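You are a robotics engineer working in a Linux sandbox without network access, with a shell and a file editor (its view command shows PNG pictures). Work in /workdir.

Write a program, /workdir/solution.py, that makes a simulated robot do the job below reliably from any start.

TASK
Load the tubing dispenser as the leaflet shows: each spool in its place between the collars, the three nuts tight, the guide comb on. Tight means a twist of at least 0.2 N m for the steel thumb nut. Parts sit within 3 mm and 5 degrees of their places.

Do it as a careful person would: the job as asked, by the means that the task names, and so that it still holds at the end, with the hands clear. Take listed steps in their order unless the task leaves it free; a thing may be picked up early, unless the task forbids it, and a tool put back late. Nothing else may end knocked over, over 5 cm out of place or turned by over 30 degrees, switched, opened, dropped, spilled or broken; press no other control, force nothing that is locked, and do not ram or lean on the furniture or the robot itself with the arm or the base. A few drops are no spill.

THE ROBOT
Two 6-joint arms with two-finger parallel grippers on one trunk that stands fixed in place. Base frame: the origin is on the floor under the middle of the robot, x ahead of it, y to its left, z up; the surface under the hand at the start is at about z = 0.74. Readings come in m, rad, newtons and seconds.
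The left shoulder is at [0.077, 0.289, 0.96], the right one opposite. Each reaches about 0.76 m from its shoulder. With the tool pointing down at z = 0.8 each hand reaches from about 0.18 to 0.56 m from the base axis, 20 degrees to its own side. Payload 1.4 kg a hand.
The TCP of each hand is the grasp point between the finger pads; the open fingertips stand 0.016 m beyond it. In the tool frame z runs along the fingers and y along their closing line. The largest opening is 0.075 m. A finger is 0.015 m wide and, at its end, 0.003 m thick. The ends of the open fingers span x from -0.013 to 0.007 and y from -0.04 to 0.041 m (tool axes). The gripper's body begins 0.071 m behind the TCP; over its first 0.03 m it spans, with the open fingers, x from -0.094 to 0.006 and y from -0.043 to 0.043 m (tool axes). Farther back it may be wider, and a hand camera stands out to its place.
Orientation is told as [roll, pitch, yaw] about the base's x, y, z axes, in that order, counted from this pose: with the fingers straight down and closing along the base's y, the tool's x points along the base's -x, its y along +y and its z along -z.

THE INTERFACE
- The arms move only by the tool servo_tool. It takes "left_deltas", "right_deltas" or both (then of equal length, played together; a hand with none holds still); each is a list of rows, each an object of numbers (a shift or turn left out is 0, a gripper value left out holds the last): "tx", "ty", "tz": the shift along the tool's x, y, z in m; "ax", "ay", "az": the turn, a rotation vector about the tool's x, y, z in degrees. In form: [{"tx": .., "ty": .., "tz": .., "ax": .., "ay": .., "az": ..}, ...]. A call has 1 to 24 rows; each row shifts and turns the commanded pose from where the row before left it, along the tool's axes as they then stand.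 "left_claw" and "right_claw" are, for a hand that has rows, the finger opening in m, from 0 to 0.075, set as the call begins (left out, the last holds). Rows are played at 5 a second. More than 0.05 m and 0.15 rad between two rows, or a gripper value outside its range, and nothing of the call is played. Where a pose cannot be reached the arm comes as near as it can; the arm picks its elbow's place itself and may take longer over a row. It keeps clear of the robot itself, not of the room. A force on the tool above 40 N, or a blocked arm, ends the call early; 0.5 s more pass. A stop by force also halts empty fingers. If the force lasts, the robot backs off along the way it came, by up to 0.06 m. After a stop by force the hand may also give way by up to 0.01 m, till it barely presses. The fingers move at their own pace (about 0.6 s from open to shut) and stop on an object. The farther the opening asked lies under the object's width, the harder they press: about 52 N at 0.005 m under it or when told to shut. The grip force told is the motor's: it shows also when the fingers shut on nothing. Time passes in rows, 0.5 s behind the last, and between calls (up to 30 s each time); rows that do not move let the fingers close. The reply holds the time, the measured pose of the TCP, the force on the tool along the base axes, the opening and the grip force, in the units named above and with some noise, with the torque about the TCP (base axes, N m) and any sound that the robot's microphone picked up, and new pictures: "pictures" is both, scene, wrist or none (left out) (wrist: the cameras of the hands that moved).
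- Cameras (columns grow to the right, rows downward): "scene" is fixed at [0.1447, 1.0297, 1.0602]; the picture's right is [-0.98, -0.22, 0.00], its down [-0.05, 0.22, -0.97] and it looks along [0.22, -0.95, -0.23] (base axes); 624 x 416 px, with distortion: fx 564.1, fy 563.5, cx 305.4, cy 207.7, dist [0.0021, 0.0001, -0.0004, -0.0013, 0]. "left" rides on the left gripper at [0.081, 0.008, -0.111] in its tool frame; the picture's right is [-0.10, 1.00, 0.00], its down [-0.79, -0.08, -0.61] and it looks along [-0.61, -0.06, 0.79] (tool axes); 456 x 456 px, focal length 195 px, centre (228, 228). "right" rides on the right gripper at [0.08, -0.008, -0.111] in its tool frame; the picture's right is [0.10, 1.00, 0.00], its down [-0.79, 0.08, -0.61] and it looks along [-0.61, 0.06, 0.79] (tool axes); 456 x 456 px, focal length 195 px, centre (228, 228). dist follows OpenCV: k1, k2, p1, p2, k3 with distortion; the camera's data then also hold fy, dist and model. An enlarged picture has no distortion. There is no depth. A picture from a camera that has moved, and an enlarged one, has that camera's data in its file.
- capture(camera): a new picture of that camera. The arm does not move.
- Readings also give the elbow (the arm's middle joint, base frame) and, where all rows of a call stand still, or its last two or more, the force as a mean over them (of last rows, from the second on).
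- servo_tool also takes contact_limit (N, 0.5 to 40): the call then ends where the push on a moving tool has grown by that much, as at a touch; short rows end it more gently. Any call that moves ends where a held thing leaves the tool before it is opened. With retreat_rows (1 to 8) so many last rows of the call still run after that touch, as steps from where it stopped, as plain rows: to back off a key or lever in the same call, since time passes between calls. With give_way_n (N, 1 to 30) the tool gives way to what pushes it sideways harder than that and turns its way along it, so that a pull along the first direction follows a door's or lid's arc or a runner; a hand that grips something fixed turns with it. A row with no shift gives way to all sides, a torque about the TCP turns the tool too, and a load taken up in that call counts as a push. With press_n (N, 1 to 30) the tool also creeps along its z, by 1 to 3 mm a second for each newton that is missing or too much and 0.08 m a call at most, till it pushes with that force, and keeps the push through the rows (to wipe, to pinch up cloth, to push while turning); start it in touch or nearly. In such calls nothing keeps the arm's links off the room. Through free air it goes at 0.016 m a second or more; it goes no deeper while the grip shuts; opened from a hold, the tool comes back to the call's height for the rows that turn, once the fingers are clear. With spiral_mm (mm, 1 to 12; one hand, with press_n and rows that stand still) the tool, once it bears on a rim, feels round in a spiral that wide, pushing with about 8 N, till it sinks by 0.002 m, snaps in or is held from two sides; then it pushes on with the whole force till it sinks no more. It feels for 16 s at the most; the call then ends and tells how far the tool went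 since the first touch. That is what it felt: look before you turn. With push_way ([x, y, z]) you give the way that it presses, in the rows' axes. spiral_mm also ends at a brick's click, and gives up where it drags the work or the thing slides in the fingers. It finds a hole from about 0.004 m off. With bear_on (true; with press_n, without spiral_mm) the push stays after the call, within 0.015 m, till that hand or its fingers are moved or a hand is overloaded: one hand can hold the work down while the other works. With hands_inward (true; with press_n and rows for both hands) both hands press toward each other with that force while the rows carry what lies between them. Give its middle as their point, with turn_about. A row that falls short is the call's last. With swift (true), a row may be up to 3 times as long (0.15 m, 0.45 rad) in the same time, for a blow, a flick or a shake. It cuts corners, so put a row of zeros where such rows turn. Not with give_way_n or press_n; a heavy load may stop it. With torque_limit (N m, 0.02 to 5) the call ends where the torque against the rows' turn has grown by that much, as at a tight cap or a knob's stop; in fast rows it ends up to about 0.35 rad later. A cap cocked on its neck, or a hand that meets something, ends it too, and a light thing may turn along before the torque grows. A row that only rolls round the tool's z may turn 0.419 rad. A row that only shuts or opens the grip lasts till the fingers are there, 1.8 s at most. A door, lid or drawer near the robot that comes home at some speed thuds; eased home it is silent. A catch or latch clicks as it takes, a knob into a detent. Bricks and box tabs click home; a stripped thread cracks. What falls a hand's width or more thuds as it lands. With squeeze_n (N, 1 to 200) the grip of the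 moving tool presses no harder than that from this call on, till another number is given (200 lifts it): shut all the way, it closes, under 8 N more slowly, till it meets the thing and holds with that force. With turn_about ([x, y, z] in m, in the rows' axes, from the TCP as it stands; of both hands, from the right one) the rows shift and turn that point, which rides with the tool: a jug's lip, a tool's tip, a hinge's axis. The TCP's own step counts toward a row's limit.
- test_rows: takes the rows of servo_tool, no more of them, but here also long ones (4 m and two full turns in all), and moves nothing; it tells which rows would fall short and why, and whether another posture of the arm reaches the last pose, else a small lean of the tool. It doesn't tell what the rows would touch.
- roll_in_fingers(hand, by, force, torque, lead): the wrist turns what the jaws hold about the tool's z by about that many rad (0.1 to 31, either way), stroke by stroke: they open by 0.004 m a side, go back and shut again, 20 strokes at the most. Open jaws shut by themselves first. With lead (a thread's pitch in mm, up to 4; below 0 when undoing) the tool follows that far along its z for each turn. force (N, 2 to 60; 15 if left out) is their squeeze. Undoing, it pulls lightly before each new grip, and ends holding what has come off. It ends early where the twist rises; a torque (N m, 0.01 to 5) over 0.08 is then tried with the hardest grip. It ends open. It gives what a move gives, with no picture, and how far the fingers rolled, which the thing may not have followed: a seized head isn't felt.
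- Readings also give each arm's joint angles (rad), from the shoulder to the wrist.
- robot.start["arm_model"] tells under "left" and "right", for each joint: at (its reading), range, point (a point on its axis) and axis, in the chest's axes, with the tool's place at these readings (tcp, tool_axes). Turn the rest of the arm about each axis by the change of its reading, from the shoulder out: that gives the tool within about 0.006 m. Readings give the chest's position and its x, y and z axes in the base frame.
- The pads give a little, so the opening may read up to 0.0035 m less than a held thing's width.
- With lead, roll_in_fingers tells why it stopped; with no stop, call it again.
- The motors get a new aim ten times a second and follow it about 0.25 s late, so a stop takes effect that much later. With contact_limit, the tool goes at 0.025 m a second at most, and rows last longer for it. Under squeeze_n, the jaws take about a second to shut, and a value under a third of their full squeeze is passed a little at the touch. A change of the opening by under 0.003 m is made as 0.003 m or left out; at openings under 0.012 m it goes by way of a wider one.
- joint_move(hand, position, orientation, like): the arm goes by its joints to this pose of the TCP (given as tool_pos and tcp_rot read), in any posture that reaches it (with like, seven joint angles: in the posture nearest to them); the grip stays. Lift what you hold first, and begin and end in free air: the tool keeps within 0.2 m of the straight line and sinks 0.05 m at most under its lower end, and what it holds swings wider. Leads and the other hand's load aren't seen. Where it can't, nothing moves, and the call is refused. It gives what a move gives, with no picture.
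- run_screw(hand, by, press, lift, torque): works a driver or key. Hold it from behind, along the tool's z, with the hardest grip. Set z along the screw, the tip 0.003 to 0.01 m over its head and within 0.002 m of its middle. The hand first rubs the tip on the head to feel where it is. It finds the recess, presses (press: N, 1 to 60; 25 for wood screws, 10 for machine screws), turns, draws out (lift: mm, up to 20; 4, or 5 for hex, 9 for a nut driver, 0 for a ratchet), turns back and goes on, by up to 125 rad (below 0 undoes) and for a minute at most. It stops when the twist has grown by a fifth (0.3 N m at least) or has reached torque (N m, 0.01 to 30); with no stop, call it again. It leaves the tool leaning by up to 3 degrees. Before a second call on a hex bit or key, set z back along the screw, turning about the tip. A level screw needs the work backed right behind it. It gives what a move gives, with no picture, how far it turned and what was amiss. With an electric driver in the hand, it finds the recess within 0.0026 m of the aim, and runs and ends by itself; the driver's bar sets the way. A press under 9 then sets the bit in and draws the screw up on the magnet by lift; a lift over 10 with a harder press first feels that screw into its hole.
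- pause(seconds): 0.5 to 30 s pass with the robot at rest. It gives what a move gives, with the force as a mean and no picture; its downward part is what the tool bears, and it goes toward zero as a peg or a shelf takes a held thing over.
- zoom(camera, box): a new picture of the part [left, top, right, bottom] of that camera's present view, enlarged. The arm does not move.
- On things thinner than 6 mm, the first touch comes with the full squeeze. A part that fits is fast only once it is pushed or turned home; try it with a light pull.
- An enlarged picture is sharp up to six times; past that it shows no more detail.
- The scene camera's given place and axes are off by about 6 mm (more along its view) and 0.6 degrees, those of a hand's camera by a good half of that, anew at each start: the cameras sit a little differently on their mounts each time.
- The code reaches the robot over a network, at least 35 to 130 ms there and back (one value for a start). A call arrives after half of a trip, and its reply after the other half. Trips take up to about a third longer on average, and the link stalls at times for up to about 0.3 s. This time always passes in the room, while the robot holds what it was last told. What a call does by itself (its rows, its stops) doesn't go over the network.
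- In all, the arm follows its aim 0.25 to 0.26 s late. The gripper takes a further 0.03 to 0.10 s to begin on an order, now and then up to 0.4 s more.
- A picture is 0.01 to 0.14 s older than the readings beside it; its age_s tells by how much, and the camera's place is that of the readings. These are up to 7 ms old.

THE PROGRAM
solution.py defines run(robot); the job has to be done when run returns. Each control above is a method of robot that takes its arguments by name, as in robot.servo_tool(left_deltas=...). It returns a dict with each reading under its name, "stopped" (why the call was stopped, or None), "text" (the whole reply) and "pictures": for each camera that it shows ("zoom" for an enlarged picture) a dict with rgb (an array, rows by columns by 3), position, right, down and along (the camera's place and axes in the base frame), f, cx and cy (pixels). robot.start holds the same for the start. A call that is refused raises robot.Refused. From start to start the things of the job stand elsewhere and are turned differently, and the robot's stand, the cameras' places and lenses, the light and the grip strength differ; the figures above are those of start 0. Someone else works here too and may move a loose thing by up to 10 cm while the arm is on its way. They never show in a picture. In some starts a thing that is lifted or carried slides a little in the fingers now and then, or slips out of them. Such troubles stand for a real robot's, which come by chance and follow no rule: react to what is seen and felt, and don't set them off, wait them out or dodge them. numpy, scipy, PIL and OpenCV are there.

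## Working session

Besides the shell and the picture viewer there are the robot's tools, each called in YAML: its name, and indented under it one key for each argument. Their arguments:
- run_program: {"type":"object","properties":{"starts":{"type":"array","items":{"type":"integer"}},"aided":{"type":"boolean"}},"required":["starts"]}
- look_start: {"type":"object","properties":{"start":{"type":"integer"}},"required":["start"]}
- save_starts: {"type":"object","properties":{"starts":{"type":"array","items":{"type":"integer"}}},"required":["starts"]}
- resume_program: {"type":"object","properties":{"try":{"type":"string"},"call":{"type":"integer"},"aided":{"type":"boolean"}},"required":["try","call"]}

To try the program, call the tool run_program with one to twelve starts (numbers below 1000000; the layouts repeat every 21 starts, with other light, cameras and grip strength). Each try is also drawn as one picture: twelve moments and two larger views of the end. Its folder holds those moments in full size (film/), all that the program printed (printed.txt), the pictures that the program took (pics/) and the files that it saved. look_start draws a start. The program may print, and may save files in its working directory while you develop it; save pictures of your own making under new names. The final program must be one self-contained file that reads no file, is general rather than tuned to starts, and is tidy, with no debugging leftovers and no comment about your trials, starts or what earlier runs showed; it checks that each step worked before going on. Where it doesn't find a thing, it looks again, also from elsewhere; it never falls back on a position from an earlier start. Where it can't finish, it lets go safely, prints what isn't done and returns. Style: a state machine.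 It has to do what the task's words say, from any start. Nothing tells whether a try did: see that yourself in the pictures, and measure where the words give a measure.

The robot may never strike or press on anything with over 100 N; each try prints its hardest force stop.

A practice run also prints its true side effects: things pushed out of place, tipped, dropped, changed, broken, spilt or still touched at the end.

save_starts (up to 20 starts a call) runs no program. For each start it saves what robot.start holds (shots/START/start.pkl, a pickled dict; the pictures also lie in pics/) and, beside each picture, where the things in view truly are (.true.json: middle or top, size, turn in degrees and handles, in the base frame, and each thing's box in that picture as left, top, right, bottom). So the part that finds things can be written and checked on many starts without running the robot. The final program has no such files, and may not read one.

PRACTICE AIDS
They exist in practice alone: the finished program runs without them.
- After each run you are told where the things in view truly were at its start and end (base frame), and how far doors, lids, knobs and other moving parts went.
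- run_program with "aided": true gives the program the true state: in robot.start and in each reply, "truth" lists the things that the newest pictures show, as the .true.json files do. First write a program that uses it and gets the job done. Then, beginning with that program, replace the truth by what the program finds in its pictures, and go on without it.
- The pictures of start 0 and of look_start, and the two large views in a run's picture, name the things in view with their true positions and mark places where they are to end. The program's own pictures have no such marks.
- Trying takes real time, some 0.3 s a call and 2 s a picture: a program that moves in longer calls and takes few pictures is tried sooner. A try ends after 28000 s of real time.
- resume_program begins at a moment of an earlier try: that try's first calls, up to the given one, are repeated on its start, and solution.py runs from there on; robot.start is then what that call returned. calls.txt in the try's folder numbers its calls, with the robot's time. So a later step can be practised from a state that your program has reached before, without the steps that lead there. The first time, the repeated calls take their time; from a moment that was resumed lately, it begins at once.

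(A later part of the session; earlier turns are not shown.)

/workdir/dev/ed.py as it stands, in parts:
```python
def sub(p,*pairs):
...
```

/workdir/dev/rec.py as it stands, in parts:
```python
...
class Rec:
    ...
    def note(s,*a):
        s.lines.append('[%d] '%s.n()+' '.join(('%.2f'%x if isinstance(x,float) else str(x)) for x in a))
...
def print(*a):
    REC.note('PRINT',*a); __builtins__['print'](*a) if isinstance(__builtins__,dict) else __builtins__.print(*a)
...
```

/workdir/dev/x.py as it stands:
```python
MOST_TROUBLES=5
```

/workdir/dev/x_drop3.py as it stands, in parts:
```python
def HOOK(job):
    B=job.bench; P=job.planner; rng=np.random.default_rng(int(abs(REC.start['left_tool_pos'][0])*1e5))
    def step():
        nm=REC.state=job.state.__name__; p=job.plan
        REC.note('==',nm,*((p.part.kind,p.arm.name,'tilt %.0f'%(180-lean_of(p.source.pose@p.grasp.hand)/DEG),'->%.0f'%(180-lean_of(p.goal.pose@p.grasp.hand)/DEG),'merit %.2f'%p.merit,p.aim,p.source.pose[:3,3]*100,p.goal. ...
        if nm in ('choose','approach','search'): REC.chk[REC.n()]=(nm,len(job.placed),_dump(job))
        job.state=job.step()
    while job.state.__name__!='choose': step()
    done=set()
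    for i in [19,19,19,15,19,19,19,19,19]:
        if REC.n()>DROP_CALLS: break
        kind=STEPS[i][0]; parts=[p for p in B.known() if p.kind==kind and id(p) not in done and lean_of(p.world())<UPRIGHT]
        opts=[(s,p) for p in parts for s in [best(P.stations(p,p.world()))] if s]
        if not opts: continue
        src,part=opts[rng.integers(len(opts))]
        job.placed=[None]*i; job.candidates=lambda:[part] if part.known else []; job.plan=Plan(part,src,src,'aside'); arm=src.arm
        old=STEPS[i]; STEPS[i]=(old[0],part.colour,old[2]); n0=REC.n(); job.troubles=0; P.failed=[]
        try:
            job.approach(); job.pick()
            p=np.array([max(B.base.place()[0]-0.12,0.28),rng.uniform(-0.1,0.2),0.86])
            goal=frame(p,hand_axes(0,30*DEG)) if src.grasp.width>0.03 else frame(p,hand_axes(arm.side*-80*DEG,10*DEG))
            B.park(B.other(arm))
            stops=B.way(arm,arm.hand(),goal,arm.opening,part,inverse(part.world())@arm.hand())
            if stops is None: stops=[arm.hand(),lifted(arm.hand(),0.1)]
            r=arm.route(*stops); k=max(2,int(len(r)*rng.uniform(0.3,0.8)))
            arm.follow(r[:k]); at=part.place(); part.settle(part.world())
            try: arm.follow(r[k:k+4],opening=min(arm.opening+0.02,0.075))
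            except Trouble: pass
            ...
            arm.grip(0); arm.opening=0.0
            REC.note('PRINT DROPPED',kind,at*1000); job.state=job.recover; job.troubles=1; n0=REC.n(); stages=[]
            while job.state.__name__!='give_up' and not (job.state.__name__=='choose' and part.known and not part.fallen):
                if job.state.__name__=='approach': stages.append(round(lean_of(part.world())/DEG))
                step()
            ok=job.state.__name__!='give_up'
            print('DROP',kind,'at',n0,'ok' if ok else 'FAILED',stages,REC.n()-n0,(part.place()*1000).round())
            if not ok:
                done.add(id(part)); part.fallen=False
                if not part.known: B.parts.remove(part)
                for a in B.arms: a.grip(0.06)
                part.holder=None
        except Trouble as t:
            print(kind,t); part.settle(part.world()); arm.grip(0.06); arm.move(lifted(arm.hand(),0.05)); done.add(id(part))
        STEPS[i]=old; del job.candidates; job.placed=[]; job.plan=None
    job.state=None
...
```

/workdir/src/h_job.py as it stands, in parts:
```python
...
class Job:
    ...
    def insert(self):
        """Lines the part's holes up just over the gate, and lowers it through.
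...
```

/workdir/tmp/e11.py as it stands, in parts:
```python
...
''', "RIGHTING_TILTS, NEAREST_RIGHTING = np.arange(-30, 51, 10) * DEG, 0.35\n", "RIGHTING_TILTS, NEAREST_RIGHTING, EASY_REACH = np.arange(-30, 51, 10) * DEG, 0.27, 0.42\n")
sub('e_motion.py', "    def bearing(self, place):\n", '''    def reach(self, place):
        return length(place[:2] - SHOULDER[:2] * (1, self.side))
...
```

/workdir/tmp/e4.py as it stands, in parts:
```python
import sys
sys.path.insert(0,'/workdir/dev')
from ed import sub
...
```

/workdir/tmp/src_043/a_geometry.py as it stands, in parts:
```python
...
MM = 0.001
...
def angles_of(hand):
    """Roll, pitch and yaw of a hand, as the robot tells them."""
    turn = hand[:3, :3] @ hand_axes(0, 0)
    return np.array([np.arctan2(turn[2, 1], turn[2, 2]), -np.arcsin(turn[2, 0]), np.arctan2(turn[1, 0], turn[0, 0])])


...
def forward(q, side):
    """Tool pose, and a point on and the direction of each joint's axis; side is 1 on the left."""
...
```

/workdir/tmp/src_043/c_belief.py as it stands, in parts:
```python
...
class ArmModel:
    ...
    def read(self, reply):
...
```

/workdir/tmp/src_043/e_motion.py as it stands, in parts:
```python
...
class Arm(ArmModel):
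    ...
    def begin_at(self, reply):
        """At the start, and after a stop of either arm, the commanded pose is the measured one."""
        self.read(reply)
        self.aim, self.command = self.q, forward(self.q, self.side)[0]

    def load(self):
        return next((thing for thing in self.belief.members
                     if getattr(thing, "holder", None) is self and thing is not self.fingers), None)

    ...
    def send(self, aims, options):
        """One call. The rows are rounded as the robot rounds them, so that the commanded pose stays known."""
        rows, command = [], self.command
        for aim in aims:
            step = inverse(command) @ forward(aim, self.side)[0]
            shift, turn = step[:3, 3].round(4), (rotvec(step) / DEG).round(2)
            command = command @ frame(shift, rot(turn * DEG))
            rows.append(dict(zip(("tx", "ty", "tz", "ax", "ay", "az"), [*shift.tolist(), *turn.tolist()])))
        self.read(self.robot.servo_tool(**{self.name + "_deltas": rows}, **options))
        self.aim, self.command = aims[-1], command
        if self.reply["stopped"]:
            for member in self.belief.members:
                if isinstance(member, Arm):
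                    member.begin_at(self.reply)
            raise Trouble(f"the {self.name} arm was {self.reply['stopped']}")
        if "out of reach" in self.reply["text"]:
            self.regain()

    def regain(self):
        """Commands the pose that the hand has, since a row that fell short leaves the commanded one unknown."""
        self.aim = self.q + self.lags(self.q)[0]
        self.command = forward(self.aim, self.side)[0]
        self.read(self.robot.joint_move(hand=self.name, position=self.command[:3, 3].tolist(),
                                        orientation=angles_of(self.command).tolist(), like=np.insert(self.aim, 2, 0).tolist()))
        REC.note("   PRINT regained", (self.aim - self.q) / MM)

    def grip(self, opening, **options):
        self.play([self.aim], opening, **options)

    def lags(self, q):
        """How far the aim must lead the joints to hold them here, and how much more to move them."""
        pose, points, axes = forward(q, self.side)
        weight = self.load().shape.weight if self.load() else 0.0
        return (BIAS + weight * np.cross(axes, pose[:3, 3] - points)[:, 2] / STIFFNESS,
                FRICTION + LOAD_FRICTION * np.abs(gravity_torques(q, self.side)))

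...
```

run_program:
  starts: [1,2,3,4,6,8,9,11]
  aided: true

```text
start 1: the program ran to its end; ended at 86 s after 46 calls; force stops 0; side effects: none; picture: runs/045_start1/film.png
truly, at the start (base frame, m): brass foot collar middle [0.385, -0.141, 0.75], turned -98.0 degrees; brass foot collar middle [0.376, -0.202, 0.75], turned -98.0 degrees; brass foot collar middle [0.367, -0.264, 0.75], turned -98.0 degrees; black tubing spool middle [0.392, 0.416, 0.762], turned 4.0 degrees; red tubing spool middle [0.347, 0.3, 0.762], turned -156.0 degrees; blue tubing spool middle [0.472, 0.451, 0.762], turned 44.0 degrees; black spacer middle [0.446, -0.15, 0.753], turned -98.0 degrees; black spacer middle [0.437, -0.211, 0.753], turned -98.0 degrees; black spacer middle [0.428, -0.273, 0.753], turned -98.0 degrees; yellow tubing spool middle [0.508, 0.371, 0.762], turned -76.0 degrees; green tubing spool middle [0.311, 0.381, 0.762], turned -36.0 degrees; orange tubing spool middle [0.427, 0.335, 0.762], turned -116.0 degrees; white brake collar middle [0.508, -0.159, 0.75], turned -98.0 degrees; white brake collar middle [0.499, -0.22, 0.75], turned -98.0 degrees; white brake collar middle [0.49, -0.282, 0.75], turned -98.0 degrees; top bar middle [0.285, 0.059, 0.746], turned -86.0 degrees
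truly, at the end (base frame, m): brass foot collar middle [0.385, -0.141, 0.75], turned -98.0 degrees; brass foot collar middle [0.376, -0.202, 0.75], turned -98.0 degrees; brass foot collar middle [0.367, -0.264, 0.75], turned -98.0 degrees; black tubing spool middle [0.392, 0.416, 0.762], turned 4.0 degrees; red tubing spool middle [0.347, 0.3, 0.762], turned -156.0 degrees; blue tubing spool middle [0.472, 0.451, 0.762], turned 44.0 degrees; black spacer middle [0.446, -0.15, 0.753], turned -98.0 degrees; black spacer middle [0.437, -0.211, 0.753], turned -98.0 degrees; black spacer middle [0.428, -0.273, 0.753], turned -98.0 degrees; yellow tubing spool middle [0.508, 0.371, 0.762], turned -76.0 degrees; green tubing spool middle [0.311, 0.381, 0.762], turned -36.0 degrees; orange tubing spool middle [0.427, 0.335, 0.762], turned -116.0 degrees; white brake collar middle [0.508, -0.159, 0.75], turned -98.0 degrees; white brake collar middle [0.499, -0.22, 0.75], turned -98.0 degrees; white brake collar middle [0.49, -0.282, 0.75], turned -98.0 degrees; top bar middle [0.285, 0.059, 0.746], turned -86.0 degrees
: HOOK(job)
             ~~~~^^^^^
  File "solution.py", line 2304, in HOOK
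    step()
    ~~~~^^
  File "solution.py", line 2277, in step
    job.state=job.step()
              ~~~~~~~~^^
  File "solution.py", line 1716, in step
    return self.state()
           ~~~~~~~~~~^^
  File "solution.py", line 1812, in choose
    if len(self.placed) == len(STEPS) - 1 and self.slack_nuts():
                                              ~~~~~~~~~~~~~~~^^
  File "solution.py", line 1737, in slack_nuts
    return [part for part in self.placed if part.kind == "nut" and part not in self.tight]
                                            ^^^^^^^^^
AttributeError: 'NoneType' object has no attribute 'kind'

placed 19 tight 0 calls 46 real 163 s

start 2: the program ran to its end; ended at 72 s after 40 calls; force stops 0; side effects: none; picture: runs/045_start2/film.png
truly, at the start (base frame, m): brass foot collar middle [0.401, -0.223, 0.75], turned -101.0 degrees; brass foot collar middle [0.389, -0.284, 0.75], turned -101.0 degrees; brass foot collar middle [0.378, -0.345, 0.75], turned -101.0 degrees; black tubing spool middle [0.528, 0.359, 0.762], turned -16.0 degrees; red tubing spool middle [0.446, 0.266, 0.762], turned -176.0 degrees; blue tubing spool middle [0.616, 0.365, 0.762], turned 24.0 degrees; black spacer middle [0.462, -0.235, 0.753], turned -101.0 degrees; yellow tubing spool middle [0.622, 0.277, 0.762], turned -96.0 degrees; green tubing spool middle [0.44, 0.353, 0.762], turned -56.0 degrees; orange tubing spool middle [0.534, 0.271, 0.762], turned -136.0 degrees; white brake collar middle [0.523, -0.246, 0.75], turned -101.0 degrees; white brake collar middle [0.511, -0.307, 0.75], turned -101.0 degrees; white brake collar middle [0.5, -0.368, 0.75], turned -101.0 degrees; top bar middle [0.676, -0.074, 0.746], turned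 89.0 degrees; tube guide comb middle [0.424, 0.042, 0.755], turned -81.0 degrees; steel thumb nut middle [0.584, -0.258, 0.751], turned -101.0 degrees
truly, at the end (base frame, m): brass foot collar middle [0.401, -0.223, 0.75], turned -101.0 degrees; brass foot collar middle [0.389, -0.284, 0.75], turned -101.0 degrees; brass foot collar middle [0.378, -0.345, 0.75], turned -101.0 degrees; black tubing spool middle [0.528, 0.359, 0.762], turned -16.0 degrees; red tubing spool middle [0.446, 0.266, 0.762], turned -176.0 degrees; blue tubing spool middle [0.616, 0.365, 0.762], turned 24.0 degrees; black spacer middle [0.462, -0.235, 0.753], turned -101.0 degrees; black spacer middle [0.45, -0.296, 0.753], turned -101.0 degrees; black spacer middle [0.439, -0.356, 0.753], turned -101.0 degrees; yellow tubing spool middle [0.622, 0.277, 0.762], turned -96.0 degrees; green tubing spool middle [0.44, 0.353, 0.762], turned -56.0 degrees; orange tubing spool middle [0.534, 0.271, 0.762], turned -136.0 degrees; white brake collar middle [0.523, -0.246, 0.75], turned -101.0 degrees; white brake collar middle [0.511, -0.307, 0.75], turned -101.0 degrees; white brake collar middle [0.5, -0.368, 0.75], turned -101.0 degrees; top bar middle [0.676, -0.074, 0.746], turned 89.0 degrees
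: HOOK(job)
             ~~~~^^^^^
  File "solution.py", line 2304, in HOOK
    step()
    ~~~~^^
  File "solution.py", line 2277, in step
    job.state=job.step()
              ~~~~~~~~^^
  File "solution.py", line 1716, in step
    return self.state()
           ~~~~~~~~~~^^
  File "solution.py", line 1812, in choose
    if len(self.placed) == len(STEPS) - 1 and self.slack_nuts():
                                              ~~~~~~~~~~~~~~~^^
  File "solution.py", line 1737, in slack_nuts
    return [part for part in self.placed if part.kind == "nut" and part not in self.tight]
                                            ^^^^^^^^^
AttributeError: 'NoneType' object has no attribute 'kind'

placed 19 tight 0 calls 40 real 141 s

start 3: the program ran to its end; ended at 69 s after 41 calls; force stops 0; side effects: none; picture: runs/045_start3/film.png
truly, at the start (base frame, m): brass foot collar middle [0.421, -0.114, 0.75], turned -76.0 degrees; brass foot collar middle [0.436, -0.174, 0.75], turned -76.0 degrees; brass foot collar middle [0.451, -0.234, 0.75], turned -76.0 degrees; black tubing spool middle [0.437, 0.495, 0.762], turned -30.0 degrees; red tubing spool middle [0.335, 0.425, 0.762], turned 170.0 degrees; blue tubing spool middle [0.524, 0.48, 0.762], turned 10.0 degrees; black spacer middle [0.482, -0.099, 0.753], turned -76.0 degrees; black spacer middle [0.496, -0.159, 0.753], turned -76.0 degrees; black spacer middle [0.511, -0.22, 0.753], turned -76.0 degrees; yellow tubing spool middle [0.508, 0.393, 0.762], turned -110.0 degrees; green tubing spool middle [0.351, 0.511, 0.762], turned -70.0 degrees; orange tubing spool middle [0.422, 0.409, 0.762], turned -150.0 degrees; white brake collar middle [0.542, -0.084, 0.75], turned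 -76.0 degrees; white brake collar middle [0.557, -0.145, 0.75], turned -76.0 degrees; white brake collar middle [0.571, -0.205, 0.75], turned -76.0 degrees; top bar middle [0.34, 0.153, 0.746], turned -89.0 degrees
truly, at the end (base frame, m): brass foot collar middle [0.421, -0.114, 0.75], turned -76.0 degrees; brass foot collar middle [0.436, -0.174, 0.75], turned -76.0 degrees; brass foot collar middle [0.451, -0.234, 0.75], turned -76.0 degrees; black tubing spool middle [0.437, 0.495, 0.762], turned -30.0 degrees; red tubing spool middle [0.335, 0.425, 0.762], turned 170.0 degrees; blue tubing spool middle [0.524, 0.48, 0.762], turned 10.0 degrees; black spacer middle [0.482, -0.099, 0.753], turned -76.0 degrees; black spacer middle [0.496, -0.159, 0.753], turned -76.0 degrees; black spacer middle [0.511, -0.22, 0.753], turned -76.0 degrees; yellow tubing spool middle [0.508, 0.393, 0.762], turned -110.0 degrees; green tubing spool middle [0.351, 0.511, 0.762], turned -70.0 degrees; orange tubing spool middle [0.422, 0.409, 0.762], turned -150.0 degrees; white brake collar middle [0.542, -0.084, 0.75], turned -76.0 degrees; white brake collar middle [0.557, -0.145, 0.75], turned -76.0 degrees; white brake collar middle [0.571, -0.205, 0.75], turned -76.0 degrees; top bar middle [0.34, 0.153, 0.746], turned -89.0 degrees
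: HOOK(job)
             ~~~~^^^^^
  File "solution.py", line 2304, in HOOK
    step()
    ~~~~^^
  File "solution.py", line 2277, in step
    job.state=job.step()
              ~~~~~~~~^^
  File "solution.py", line 1716, in step
    return self.state()
           ~~~~~~~~~~^^
  File "solution.py", line 1812, in choose
    if len(self.placed) == len(STEPS) - 1 and self.slack_nuts():
                                              ~~~~~~~~~~~~~~~^^
  File "solution.py", line 1737, in slack_nuts
    return [part for part in self.placed if part.kind == "nut" and part not in self.tight]
                                            ^^^^^^^^^
AttributeError: 'NoneType' object has no attribute 'kind'

placed 19 tight 0 calls 41 real 140 s

start 4: the program ran to its end; ended at 510 s after 257 calls; force stops 0; side effects: none; picture: runs/045_start4/film.png
truly, at the start (base frame, m): brass foot collar middle [0.359, -0.244, 0.75], turned -90.0 degrees; brass foot collar middle [0.359, -0.306, 0.75], turned -90.0 degrees; brass foot collar middle [0.359, -0.368, 0.75], turned -90.0 degrees; black tubing spool middle [0.409, 0.387, 0.762], turned -27.0 degrees; red tubing spool middle [0.311, 0.311, 0.762], turned 173.0 degrees; blue tubing spool middle [0.497, 0.376, 0.762], turned 13.0 degrees; black spacer middle [0.421, -0.244, 0.753], turned -90.0 degrees; black spacer middle [0.421, -0.306, 0.753], turned -90.0 degrees; black spacer middle [0.421, -0.368, 0.753], turned -90.0 degrees; yellow tubing spool middle [0.486, 0.289, 0.762], turned -107.0 degrees; green tubing spool middle [0.322, 0.398, 0.762], turned -67.0 degrees; orange tubing spool middle [0.398, 0.3, 0.762], turned -147.0 degrees; white brake collar middle [0.483, -0.244, 0.75], turned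 -90.0 degrees; white brake collar middle [0.483, -0.306, 0.75], turned -90.0 degrees; white brake collar middle [0.483, -0.368, 0.75], turned -90.0 degrees; top bar middle [0.559, -0.027, 0.746], turned -80.0 degrees
truly, at the end (base frame, m): brass foot collar middle [0.359, -0.244, 0.75], turned -90.0 degrees; brass foot collar middle [0.359, -0.306, 0.75], turned -90.0 degrees; brass foot collar middle [0.359, -0.368, 0.75], turned -90.0 degrees; black tubing spool middle [0.409, 0.387, 0.762], turned -27.0 degrees; red tubing spool middle [0.311, 0.311, 0.762], turned 173.0 degrees; blue tubing spool middle [0.497, 0.376, 0.762], turned 13.0 degrees; black spacer middle [0.421, -0.244, 0.753], turned -90.0 degrees; black spacer middle [0.421, -0.306, 0.753], turned -90.0 degrees; black spacer middle [0.421, -0.368, 0.753], turned -90.0 degrees; yellow tubing spool middle [0.486, 0.289, 0.762], turned -107.0 degrees; green tubing spool middle [0.322, 0.398, 0.762], turned -67.0 degrees; orange tubing spool middle [0.398, 0.3, 0.762], turned -147.0 degrees; white brake collar middle [0.483, -0.244, 0.75], turned -90.0 degrees; white brake collar middle [0.483, -0.306, 0.75], turned -90.0 degrees; white brake collar middle [0.483, -0.368, 0.75], turned -90.0 degrees; top bar middle [0.396, 0.071, 0.765], turned -94.0 degrees
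comb the left arm was stopped in row 3 (left hand): the held thing left the tool; the commanded pose is now the measured one
Step 16: no bar is to be found.
Step 16: no bar is to be found.
Step 16: no bar is to be found.
Step 16: no bar is to be found.
Step 16: no bar is to be found.
DROP bar at 45 FAILED [] 210 [435. 324. 740.]
placed 0 tight 0 calls 257 real 661 s

start 6: the program ran to its end; ended at 75 s after 42 calls; force stops 0; side effects: none; picture: runs/045_start6/film.png
truly, at the start (base frame, m): brass foot collar middle [0.463, -0.094, 0.75], turned -91.0 degrees; brass foot collar middle [0.462, -0.156, 0.75], turned -91.0 degrees; brass foot collar middle [0.46, -0.218, 0.75], turned -91.0 degrees; black tubing spool middle [0.492, 0.474, 0.762], turned -31.0 degrees; red tubing spool middle [0.389, 0.404, 0.762], turned 169.0 degrees; blue tubing spool middle [0.579, 0.458, 0.762], turned 9.0 degrees; black spacer middle [0.525, -0.096, 0.753], turned -91.0 degrees; black spacer middle [0.524, -0.158, 0.753], turned -91.0 degrees; black spacer middle [0.522, -0.22, 0.753], turned -91.0 degrees; yellow tubing spool middle [0.562, 0.371, 0.762], turned -111.0 degrees; green tubing spool middle [0.406, 0.491, 0.762], turned -71.0 degrees; orange tubing spool middle [0.476, 0.388, 0.762], turned -151.0 degrees; white brake collar middle [0.587, -0.097, 0.75], turned -91.0 degrees; white brake collar middle [0.586, -0.159, 0.75], turned -91.0 degrees; white brake collar middle [0.584, -0.221, 0.75], turned -91.0 degrees; top bar middle [0.364, 0.06, 0.746], turned -98.0 degrees
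truly, at the end (base frame, m): brass foot collar middle [0.463, -0.094, 0.75], turned -91.0 degrees; brass foot collar middle [0.462, -0.156, 0.75], turned -91.0 degrees; brass foot collar middle [0.46, -0.218, 0.75], turned -91.0 degrees; black tubing spool middle [0.492, 0.474, 0.762], turned -31.0 degrees; red tubing spool middle [0.389, 0.404, 0.762], turned 169.0 degrees; blue tubing spool middle [0.579, 0.458, 0.762], turned 9.0 degrees; black spacer middle [0.525, -0.096, 0.753], turned -91.0 degrees; black spacer middle [0.524, -0.158, 0.753], turned -91.0 degrees; black spacer middle [0.522, -0.22, 0.753], turned -91.0 degrees; yellow tubing spool middle [0.562, 0.371, 0.762], turned -111.0 degrees; green tubing spool middle [0.406, 0.491, 0.762], turned -71.0 degrees; orange tubing spool middle [0.476, 0.388, 0.762], turned -151.0 degrees; white brake collar middle [0.587, -0.097, 0.75], turned -91.0 degrees; white brake collar middle [0.586, -0.159, 0.75], turned -91.0 degrees; white brake collar middle [0.584, -0.221, 0.75], turned -91.0 degrees; top bar middle [0.364, 0.06, 0.746], turned -98.0 degrees
: HOOK(job)
             ~~~~^^^^^
  File "solution.py", line 2304, in HOOK
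    step()
    ~~~~^^
  File "solution.py", line 2277, in step
    job.state=job.step()
              ~~~~~~~~^^
  File "solution.py", line 1716, in step
    return self.state()
           ~~~~~~~~~~^^
  File "solution.py", line 1812, in choose
    if len(self.placed) == len(STEPS) - 1 and self.slack_nuts():
                                              ~~~~~~~~~~~~~~~^^
  File "solution.py", line 1737, in slack_nuts
    return [part for part in self.placed if part.kind == "nut" and part not in self.tight]
                                            ^^^^^^^^^
AttributeError: 'NoneType' object has no attribute 'kind'

placed 19 tight 0 calls 42 real 146 s

start 8: the program ran to its end; ended at 56 s after 33 calls; force stops 0; side effects: none; picture: runs/045_start8/film.png
truly, at the start (base frame, m): brass foot collar middle [0.389, -0.282, 0.75], turned -74.0 degrees; brass foot collar middle [0.407, -0.341, 0.75], turned -74.0 degrees; brass foot collar middle [0.424, -0.401, 0.75], turned -74.0 degrees; black tubing spool middle [0.465, 0.411, 0.762], turned -6.0 degrees; red tubing spool middle [0.401, 0.304, 0.762], turned -166.0 degrees; blue tubing spool middle [0.55, 0.432, 0.762], turned 34.0 degrees; black spacer middle [0.449, -0.264, 0.753], turned -74.0 degrees; black spacer middle [0.466, -0.324, 0.753], turned -74.0 degrees; black spacer middle [0.483, -0.384, 0.753], turned -74.0 degrees; yellow tubing spool middle [0.571, 0.347, 0.762], turned -86.0 degrees; green tubing spool middle [0.379, 0.389, 0.762], turned -46.0 degrees; orange tubing spool middle [0.486, 0.325, 0.762], turned -126.0 degrees; white brake collar middle [0.508, -0.247, 0.75], turned -74.0 degrees; white brake collar middle [0.526, -0.307, 0.75], turned -74.0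 degrees; white brake collar middle [0.543, -0.366, 0.75], turned -74.0 degrees; top bar middle [0.658, 0.07, 0.746], turned 86.0 degrees
truly, at the end (base frame, m): brass foot collar middle [0.389, -0.282, 0.75], turned -74.0 degrees; brass foot collar middle [0.407, -0.341, 0.75], turned -74.0 degrees; brass foot collar middle [0.424, -0.401, 0.75], turned -74.0 degrees; black tubing spool middle [0.465, 0.411, 0.762], turned -6.0 degrees; red tubing spool middle [0.401, 0.304, 0.762], turned -166.0 degrees; blue tubing spool middle [0.55, 0.432, 0.762], turned 34.0 degrees; black spacer middle [0.449, -0.264, 0.753], turned -74.0 degrees; black spacer middle [0.466, -0.324, 0.753], turned -74.0 degrees; black spacer middle [0.483, -0.384, 0.753], turned -74.0 degrees; yellow tubing spool middle [0.571, 0.347, 0.762], turned -86.0 degrees; green tubing spool middle [0.379, 0.389, 0.762], turned -46.0 degrees; orange tubing spool middle [0.486, 0.325, 0.762], turned -126.0 degrees; white brake collar middle [0.508, -0.247, 0.75], turned -74.0 degrees; white brake collar middle [0.526, -0.307, 0.75], turned -74.0 degrees; white brake collar middle [0.543, -0.366, 0.75], turned -74.0 degrees; top bar middle [0.658, 0.07, 0.746], turned 86.0 degrees
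f.name, position=self.command[:3, 3].tolist(),
              ~~~~~~~~~~~~~~~~~~~~~^^^^^^^^^^^^^^^^^^^^^^^^^^^^^^^^^^^^^^^^^^^^^^^^^^^^^^^
                                    orientation=angles_of(self.command).tolist(), like=np.insert(self.aim, 2, 0).tolist()))
                                    ^^^^^^^^^^^^^^^^^^^^^^^^^^^^^^^^^^^^^^^^^^^^^^^^^^^^^^^^^^^^^^^^^^^^^^^^^^^^^^^^^^^^^^
  File "solution.py", line 2213, in g
    try: r=f(**kw)
           ~^^^^^^
           ~~~~~~~~~~~~^^
Refused: it found no way there; nothing moved

placed 19 tight 0 calls 33 real 99 s

start 9: the program ran to its end; ended at 91 s after 53 calls; force stops 0; side effects: none; picture: runs/045_start9/film.png
truly, at the start (base frame, m): brass foot collar middle [0.498, -0.128, 0.75], turned -109.0 degrees; brass foot collar middle [0.478, -0.187, 0.75], turned -109.0 degrees; brass foot collar middle [0.459, -0.246, 0.75], turned -109.0 degrees; black tubing spool middle [0.484, 0.445, 0.762], turned -29.0 degrees; red tubing spool middle [0.384, 0.371, 0.762], turned 171.0 degrees; blue tubing spool middle [0.571, 0.431, 0.762], turned 11.0 degrees; black spacer middle [0.557, -0.148, 0.753], turned -109.0 degrees; black spacer middle [0.537, -0.207, 0.753], turned -109.0 degrees; black spacer middle [0.517, -0.265, 0.753], turned -109.0 degrees; yellow tubing spool middle [0.558, 0.345, 0.762], turned -109.0 degrees; green tubing spool middle [0.397, 0.458, 0.762], turned -69.0 degrees; orange tubing spool middle [0.471, 0.358, 0.762], turned -149.0 degrees; white brake collar middle [0.616, -0.168, 0.75], turned -109.0 degrees; white brake collar middle [0.596, -0.227, 0.75], turned -109.0 degrees; white brake collar middle [0.576, -0.285, 0.75], turned -109.0 degrees;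 top bar middle [0.422, 0.114, 0.746], turned -95.0 degrees
truly, at the end (base frame, m): brass foot collar middle [0.498, -0.128, 0.75], turned -109.0 degrees; brass foot collar middle [0.478, -0.187, 0.75], turned -109.0 degrees; brass foot collar middle [0.459, -0.246, 0.75], turned -109.0 degrees; black tubing spool middle [0.484, 0.445, 0.762], turned -29.0 degrees; red tubing spool middle [0.384, 0.371, 0.762], turned 171.0 degrees; blue tubing spool middle [0.571, 0.431, 0.762], turned 11.0 degrees; black spacer middle [0.557, -0.148, 0.753], turned -109.0 degrees; black spacer middle [0.537, -0.207, 0.753], turned -109.0 degrees; black spacer middle [0.517, -0.265, 0.753], turned -109.0 degrees; yellow tubing spool middle [0.558, 0.345, 0.762], turned -109.0 degrees; green tubing spool middle [0.397, 0.458, 0.762], turned -69.0 degrees; orange tubing spool middle [0.471, 0.358, 0.762], turned -149.0 degrees; white brake collar middle [0.616, -0.168, 0.75], turned -109.0 degrees; white brake collar middle [0.596, -0.227, 0.75], turned -109.0 degrees; white brake collar middle [0.576, -0.285, 0.75], turned -109.0 degrees; top bar middle [0.422, 0.114, 0.746], turned -95.0 degrees
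: HOOK(job)
             ~~~~^^^^^
  File "solution.py", line 2304, in HOOK
    step()
    ~~~~^^
  File "solution.py", line 2277, in step
    job.state=job.step()
              ~~~~~~~~^^
  File "solution.py", line 1716, in step
    return self.state()
           ~~~~~~~~~~^^
  File "solution.py", line 1812, in choose
    if len(self.placed) == len(STEPS) - 1 and self.slack_nuts():
                                              ~~~~~~~~~~~~~~~^^
  File "solution.py", line 1737, in slack_nuts
    return [part for part in self.placed if part.kind == "nut" and part not in self.tight]
                                            ^^^^^^^^^
AttributeError: 'NoneType' object has no attribute 'kind'

placed 19 tight 0 calls 53 real 155 s

start 11: the program ran to its end; ended at 66 s after 40 calls; force stops 0; side effects: none; picture: runs/045_start11/film.png
truly, at the start (base frame, m): brass foot collar middle [0.437, -0.207, 0.75], turned -96.0 degrees; brass foot collar middle [0.431, -0.269, 0.75], turned -96.0 degrees; brass foot collar middle [0.425, -0.33, 0.75], turned -96.0 degrees; black tubing spool middle [0.541, 0.392, 0.762], turned -15.0 degrees; red tubing spool middle [0.46, 0.297, 0.762], turned -175.0 degrees; blue tubing spool middle [0.628, 0.399, 0.762], turned 25.0 degrees; black spacer middle [0.499, -0.213, 0.753], turned -96.0 degrees; black spacer middle [0.493, -0.275, 0.753], turned -96.0 degrees; black spacer middle [0.487, -0.337, 0.753], turned -96.0 degrees; yellow tubing spool middle [0.636, 0.311, 0.762], turned -95.0 degrees; green tubing spool middle [0.453, 0.385, 0.762], turned -55.0 degrees; orange tubing spool middle [0.548, 0.304, 0.762], turned -135.0 degrees; white brake collar middle [0.561, -0.219, 0.75], turned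 -96.0 degrees; white brake collar middle [0.555, -0.281, 0.75], turned -96.0 degrees; white brake collar middle [0.548, -0.343, 0.75], turned -96.0 degrees; top bar middle [0.425, -0.023, 0.746], turned -80.0 degrees
truly, at the end (base frame, m): brass foot collar middle [0.437, -0.207, 0.75], turned -96.0 degrees; brass foot collar middle [0.431, -0.269, 0.75], turned -96.0 degrees; brass foot collar middle [0.425, -0.33, 0.75], turned -96.0 degrees; black tubing spool middle [0.541, 0.392, 0.762], turned -15.0 degrees; red tubing spool middle [0.46, 0.297, 0.762], turned -175.0 degrees; blue tubing spool middle [0.628, 0.399, 0.762], turned 25.0 degrees; black spacer middle [0.499, -0.213, 0.753], turned -96.0 degrees; black spacer middle [0.493, -0.275, 0.753], turned -96.0 degrees; black spacer middle [0.487, -0.337, 0.753], turned -96.0 degrees; yellow tubing spool middle [0.636, 0.311, 0.762], turned -95.0 degrees; green tubing spool middle [0.453, 0.385, 0.762], turned -55.0 degrees; orange tubing spool middle [0.548, 0.304, 0.762], turned -135.0 degrees; white brake collar middle [0.561, -0.219, 0.75], turned -96.0 degrees; white brake collar middle [0.555, -0.281, 0.75], turned -96.0 degrees; top bar middle [0.425, -0.023, 0.746], turned -80.0 degrees; tube guide comb middle [0.377, 0.06, 0.755], turned -76.0 degrees
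: HOOK(job)
             ~~~~^^^^^
  File "solution.py", line 2304, in HOOK
    step()
    ~~~~^^
  File "solution.py", line 2277, in step
    job.state=job.step()
              ~~~~~~~~^^
  File "solution.py", line 1716, in step
    return self.state()
           ~~~~~~~~~~^^
  File "solution.py", line 1812, in choose
    if len(self.placed) == len(STEPS) - 1 and self.slack_nuts():
                                              ~~~~~~~~~~~~~~~^^
  File "solution.py", line 1737, in slack_nuts
    return [part for part in self.placed if part.kind == "nut" and part not in self.tight]
                                            ^^^^^^^^^
AttributeError: 'NoneType' object has no attribute 'kind'

placed 19 tight 0 calls 40 real 129 s
```

```bash
cd /workdir; grep -c "regained" runs/0{34,35,36,37,41,42,43}_*/notes.txt | grep -v ":0" | tr '\n' ' '; echo; grep -l "REFUSED" runs/0*/notes.txt | tr '\n' ' '; echo; tail -n 12 runs/045_start8/notes.txt | cut -c1-200; python3 - <<'EOF'
import pickle
log,notes=pickle.load(open('/workdir/runs/045_start8/log.pkl','rb'))
for n,kw,r in log[-2:]:
    print(n,str(kw)[:600]); print(r if isinstance(r,str) else r['text'])
EOF
```

```text
runs/034_start18/notes.txt:1 runs/036_start68/notes.txt:1 
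runs/045_start8/notes.txt 
                                    orientation=angles_of(self.command).tolist(), like=np.insert(self.aim, 2, 0).tolist()))
                                    ^^^^^^^^^^^^^^^^^^^^^^^^^^^^^^^^^^^^^^^^^^^^^^^^^^^^^^^^^^^^^^^^^^^^^^^^^^^^^^^^^^^^^^
  File "solution.py", line 2213, in g
    try: r=f(**kw)
           ~^^^^^^
           ~~~~~~~~~~~~^^
Refused: it found no way there; nothing moved

servo_tool {'right_deltas': [{'tx': -0.0104, 'ty': 0.0257, 'tz': -0.0171, 'ax': 2.39, 'ay': -1.4, 'az': 3.88}, {'tx': -0.0031, 'ty': 0.009, 'tz': -0.0107, 'ax': 0.86, 'ay': -0.98, 'az': 1.87}, {'tx': -0.0003, 'ty': 0.0014, 'tz': -0.0022, 'ax': 0.15, 'ay': -0.2, 'az': 0.36}], 'right_claw': 0.051199999999999996}
clock: 55.9
left_tool_pos: [0.3022, 0.3138, 0.9828]
left_tcp_rot: [0.049, -0.175, -0.073]
left_force: [0.9, 0.2, 0.3]
left_moment: [0.02, 0.04, 0.0]
left_opening: 0.0749
left_grip_force: 0.1
left_joint angles: [-0.017, -0.112, 0.0, 1.906, 1.169, 1.604, -0.091]
left_elbow: [0.051, 0.3001, 1.2219]
right_tool_pos: [0.3721, 0.1537, 0.8486]
right_tcp_rot: [-0.004, -0.485, 0.077]
right_force: [-2.3, -4.1, -0.2]
right_moment: [0.01, 0.02, 0.06]
right_opening: 0.0512
right_grip_force: 0.1
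right_joint angles: [1.026, 1.093, 0.0, 0.696, 1.058, 1.962, 0.89]
right_elbow: [0.1919, -0.0819, 1.082]
right hand out of reach, approached as far as the arm can: row 2 (row 2: the arm would meet the other arm; short by 0.014 m and 0.035 rad)
right joints allow a turn about the tool's z of: [1.047, 0.0]
chest position: [0.0001, 0.0, 0.9601]
chest axes: [[1.0, 0.0, 0.0], [0.0, 1.0, 0.0], [0.0, 0.0, 1.0]]
joint_move {'hand': 'right', 'position': [0.372598448176133, 0.1545403745470706, 0.850282000781979], 'orientation': [-0.0005045678442261077, -0.48754795013104196, 0.07619704693647039], 'like': [1.0260859979586292, 1.0906280805397581, 0.0, 0.6943932323581408, 1.057776256616304, 1.9620164492031753, 0.890383306052436]}
it found no way there; nothing moved
```

View /workdir/runs/045_start4/film.png

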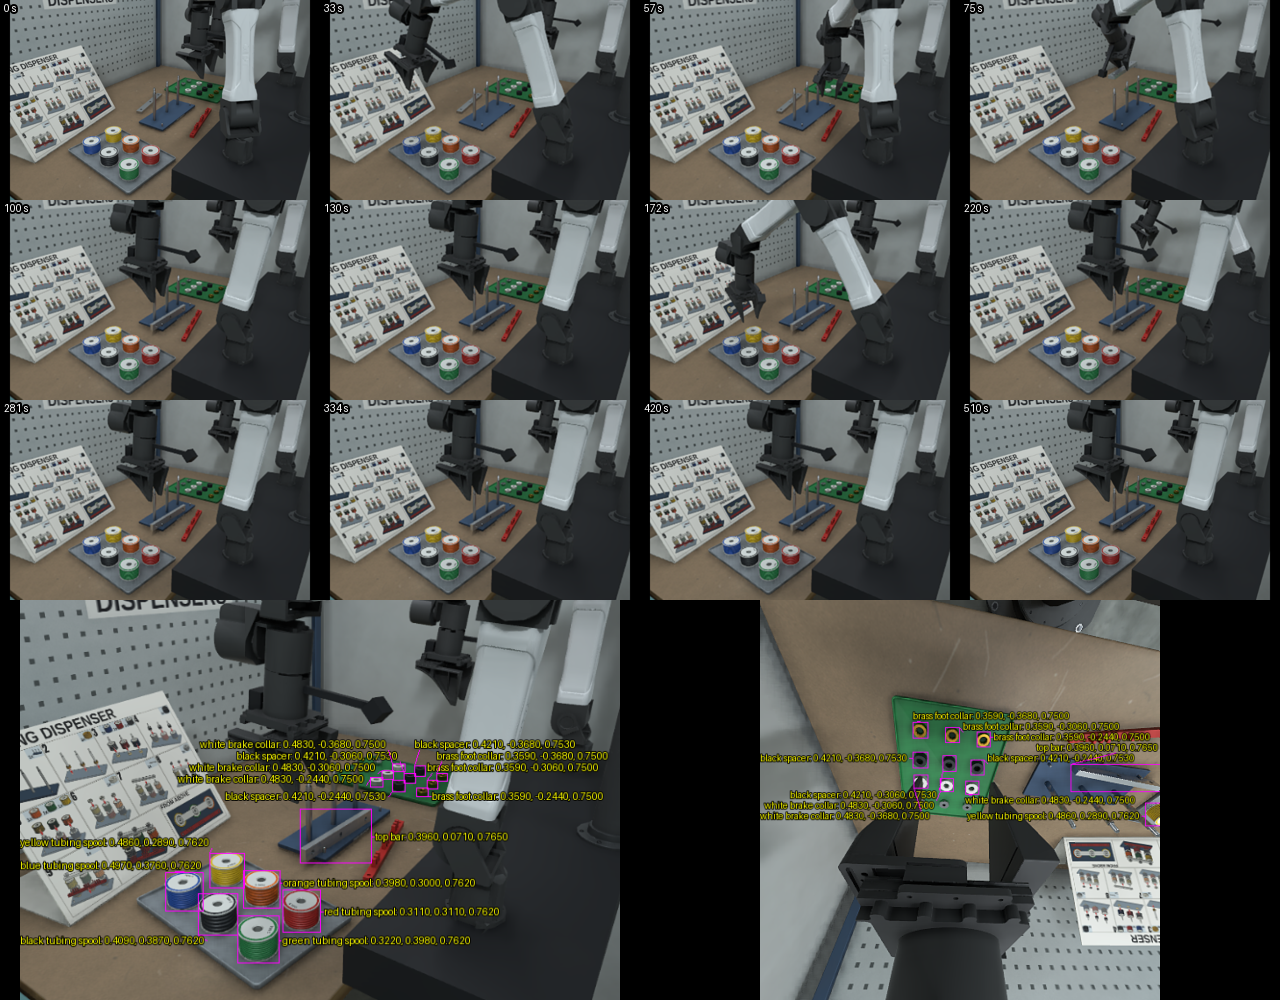

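```bash
cd /workdir; cat > tmp/e5.py <<'EOF'
import sys
sys.path.insert(0,'/workdir/dev')
from ed import sub
sub('e_motion.py',
"self.aim, self.command = self.q, forward(self.q, self.side)[0]", "self.aim, self.command, self.astray = self.q, forward(self.q, self.side)[0], False",
"""        if "out of reach" in self.reply["text"]:
            self.regain()
""",
"""        if self.astray or "out of reach" in self.reply["text"]:
            self.regain()
""",
('    def regain(self):','    def grip('),
'''    def regain(self):
        """Commands the pose that the hand has, since a row that fell short leaves the commanded one unknown.
        If that is refused here, it is done after the next call."""
        self.aim, self.astray = self.q + self.lags(self.q)[0], True
        self.command = forward(self.aim, self.side)[0]
        with contextlib.suppress(self.robot.Refused):
            self.read(self.robot.joint_move(hand=self.name, position=self.command[:3, 3].tolist(),
                                            orientation=angles_of(self.command).tolist(), like=np.insert(self.aim, 2, 0).tolist()))
            self.astray = False
        REC.note("   PRINT regained", (self.aim - self.q) / MM)

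''')
EOF
python3 tmp/e5.py; sed -i -e 's/job.placed=\[None\]\*i/job.placed=[B.platform]*i/' -e 's/\[19,19,19,15,19,19,19,19,19\]/[19]*12/' -e 's/rng.uniform(-0.1,0.2)/rng.uniform(-0.05,0.12)/' -e 's/done.add(id(part))$/pass/' dev/x_drop3.py; grep -n "pass$" dev/x_drop3.py; dev/build.sh dev/rec.py dev/x.py dev/x_drop3.py
```

```text
29:            except Trouble: pass
44:            print(kind,t); part.settle(part.world()); arm.grip(0.06); arm.move(lifted(arm.hand(),0.05)); pass
2324 solution.py
```

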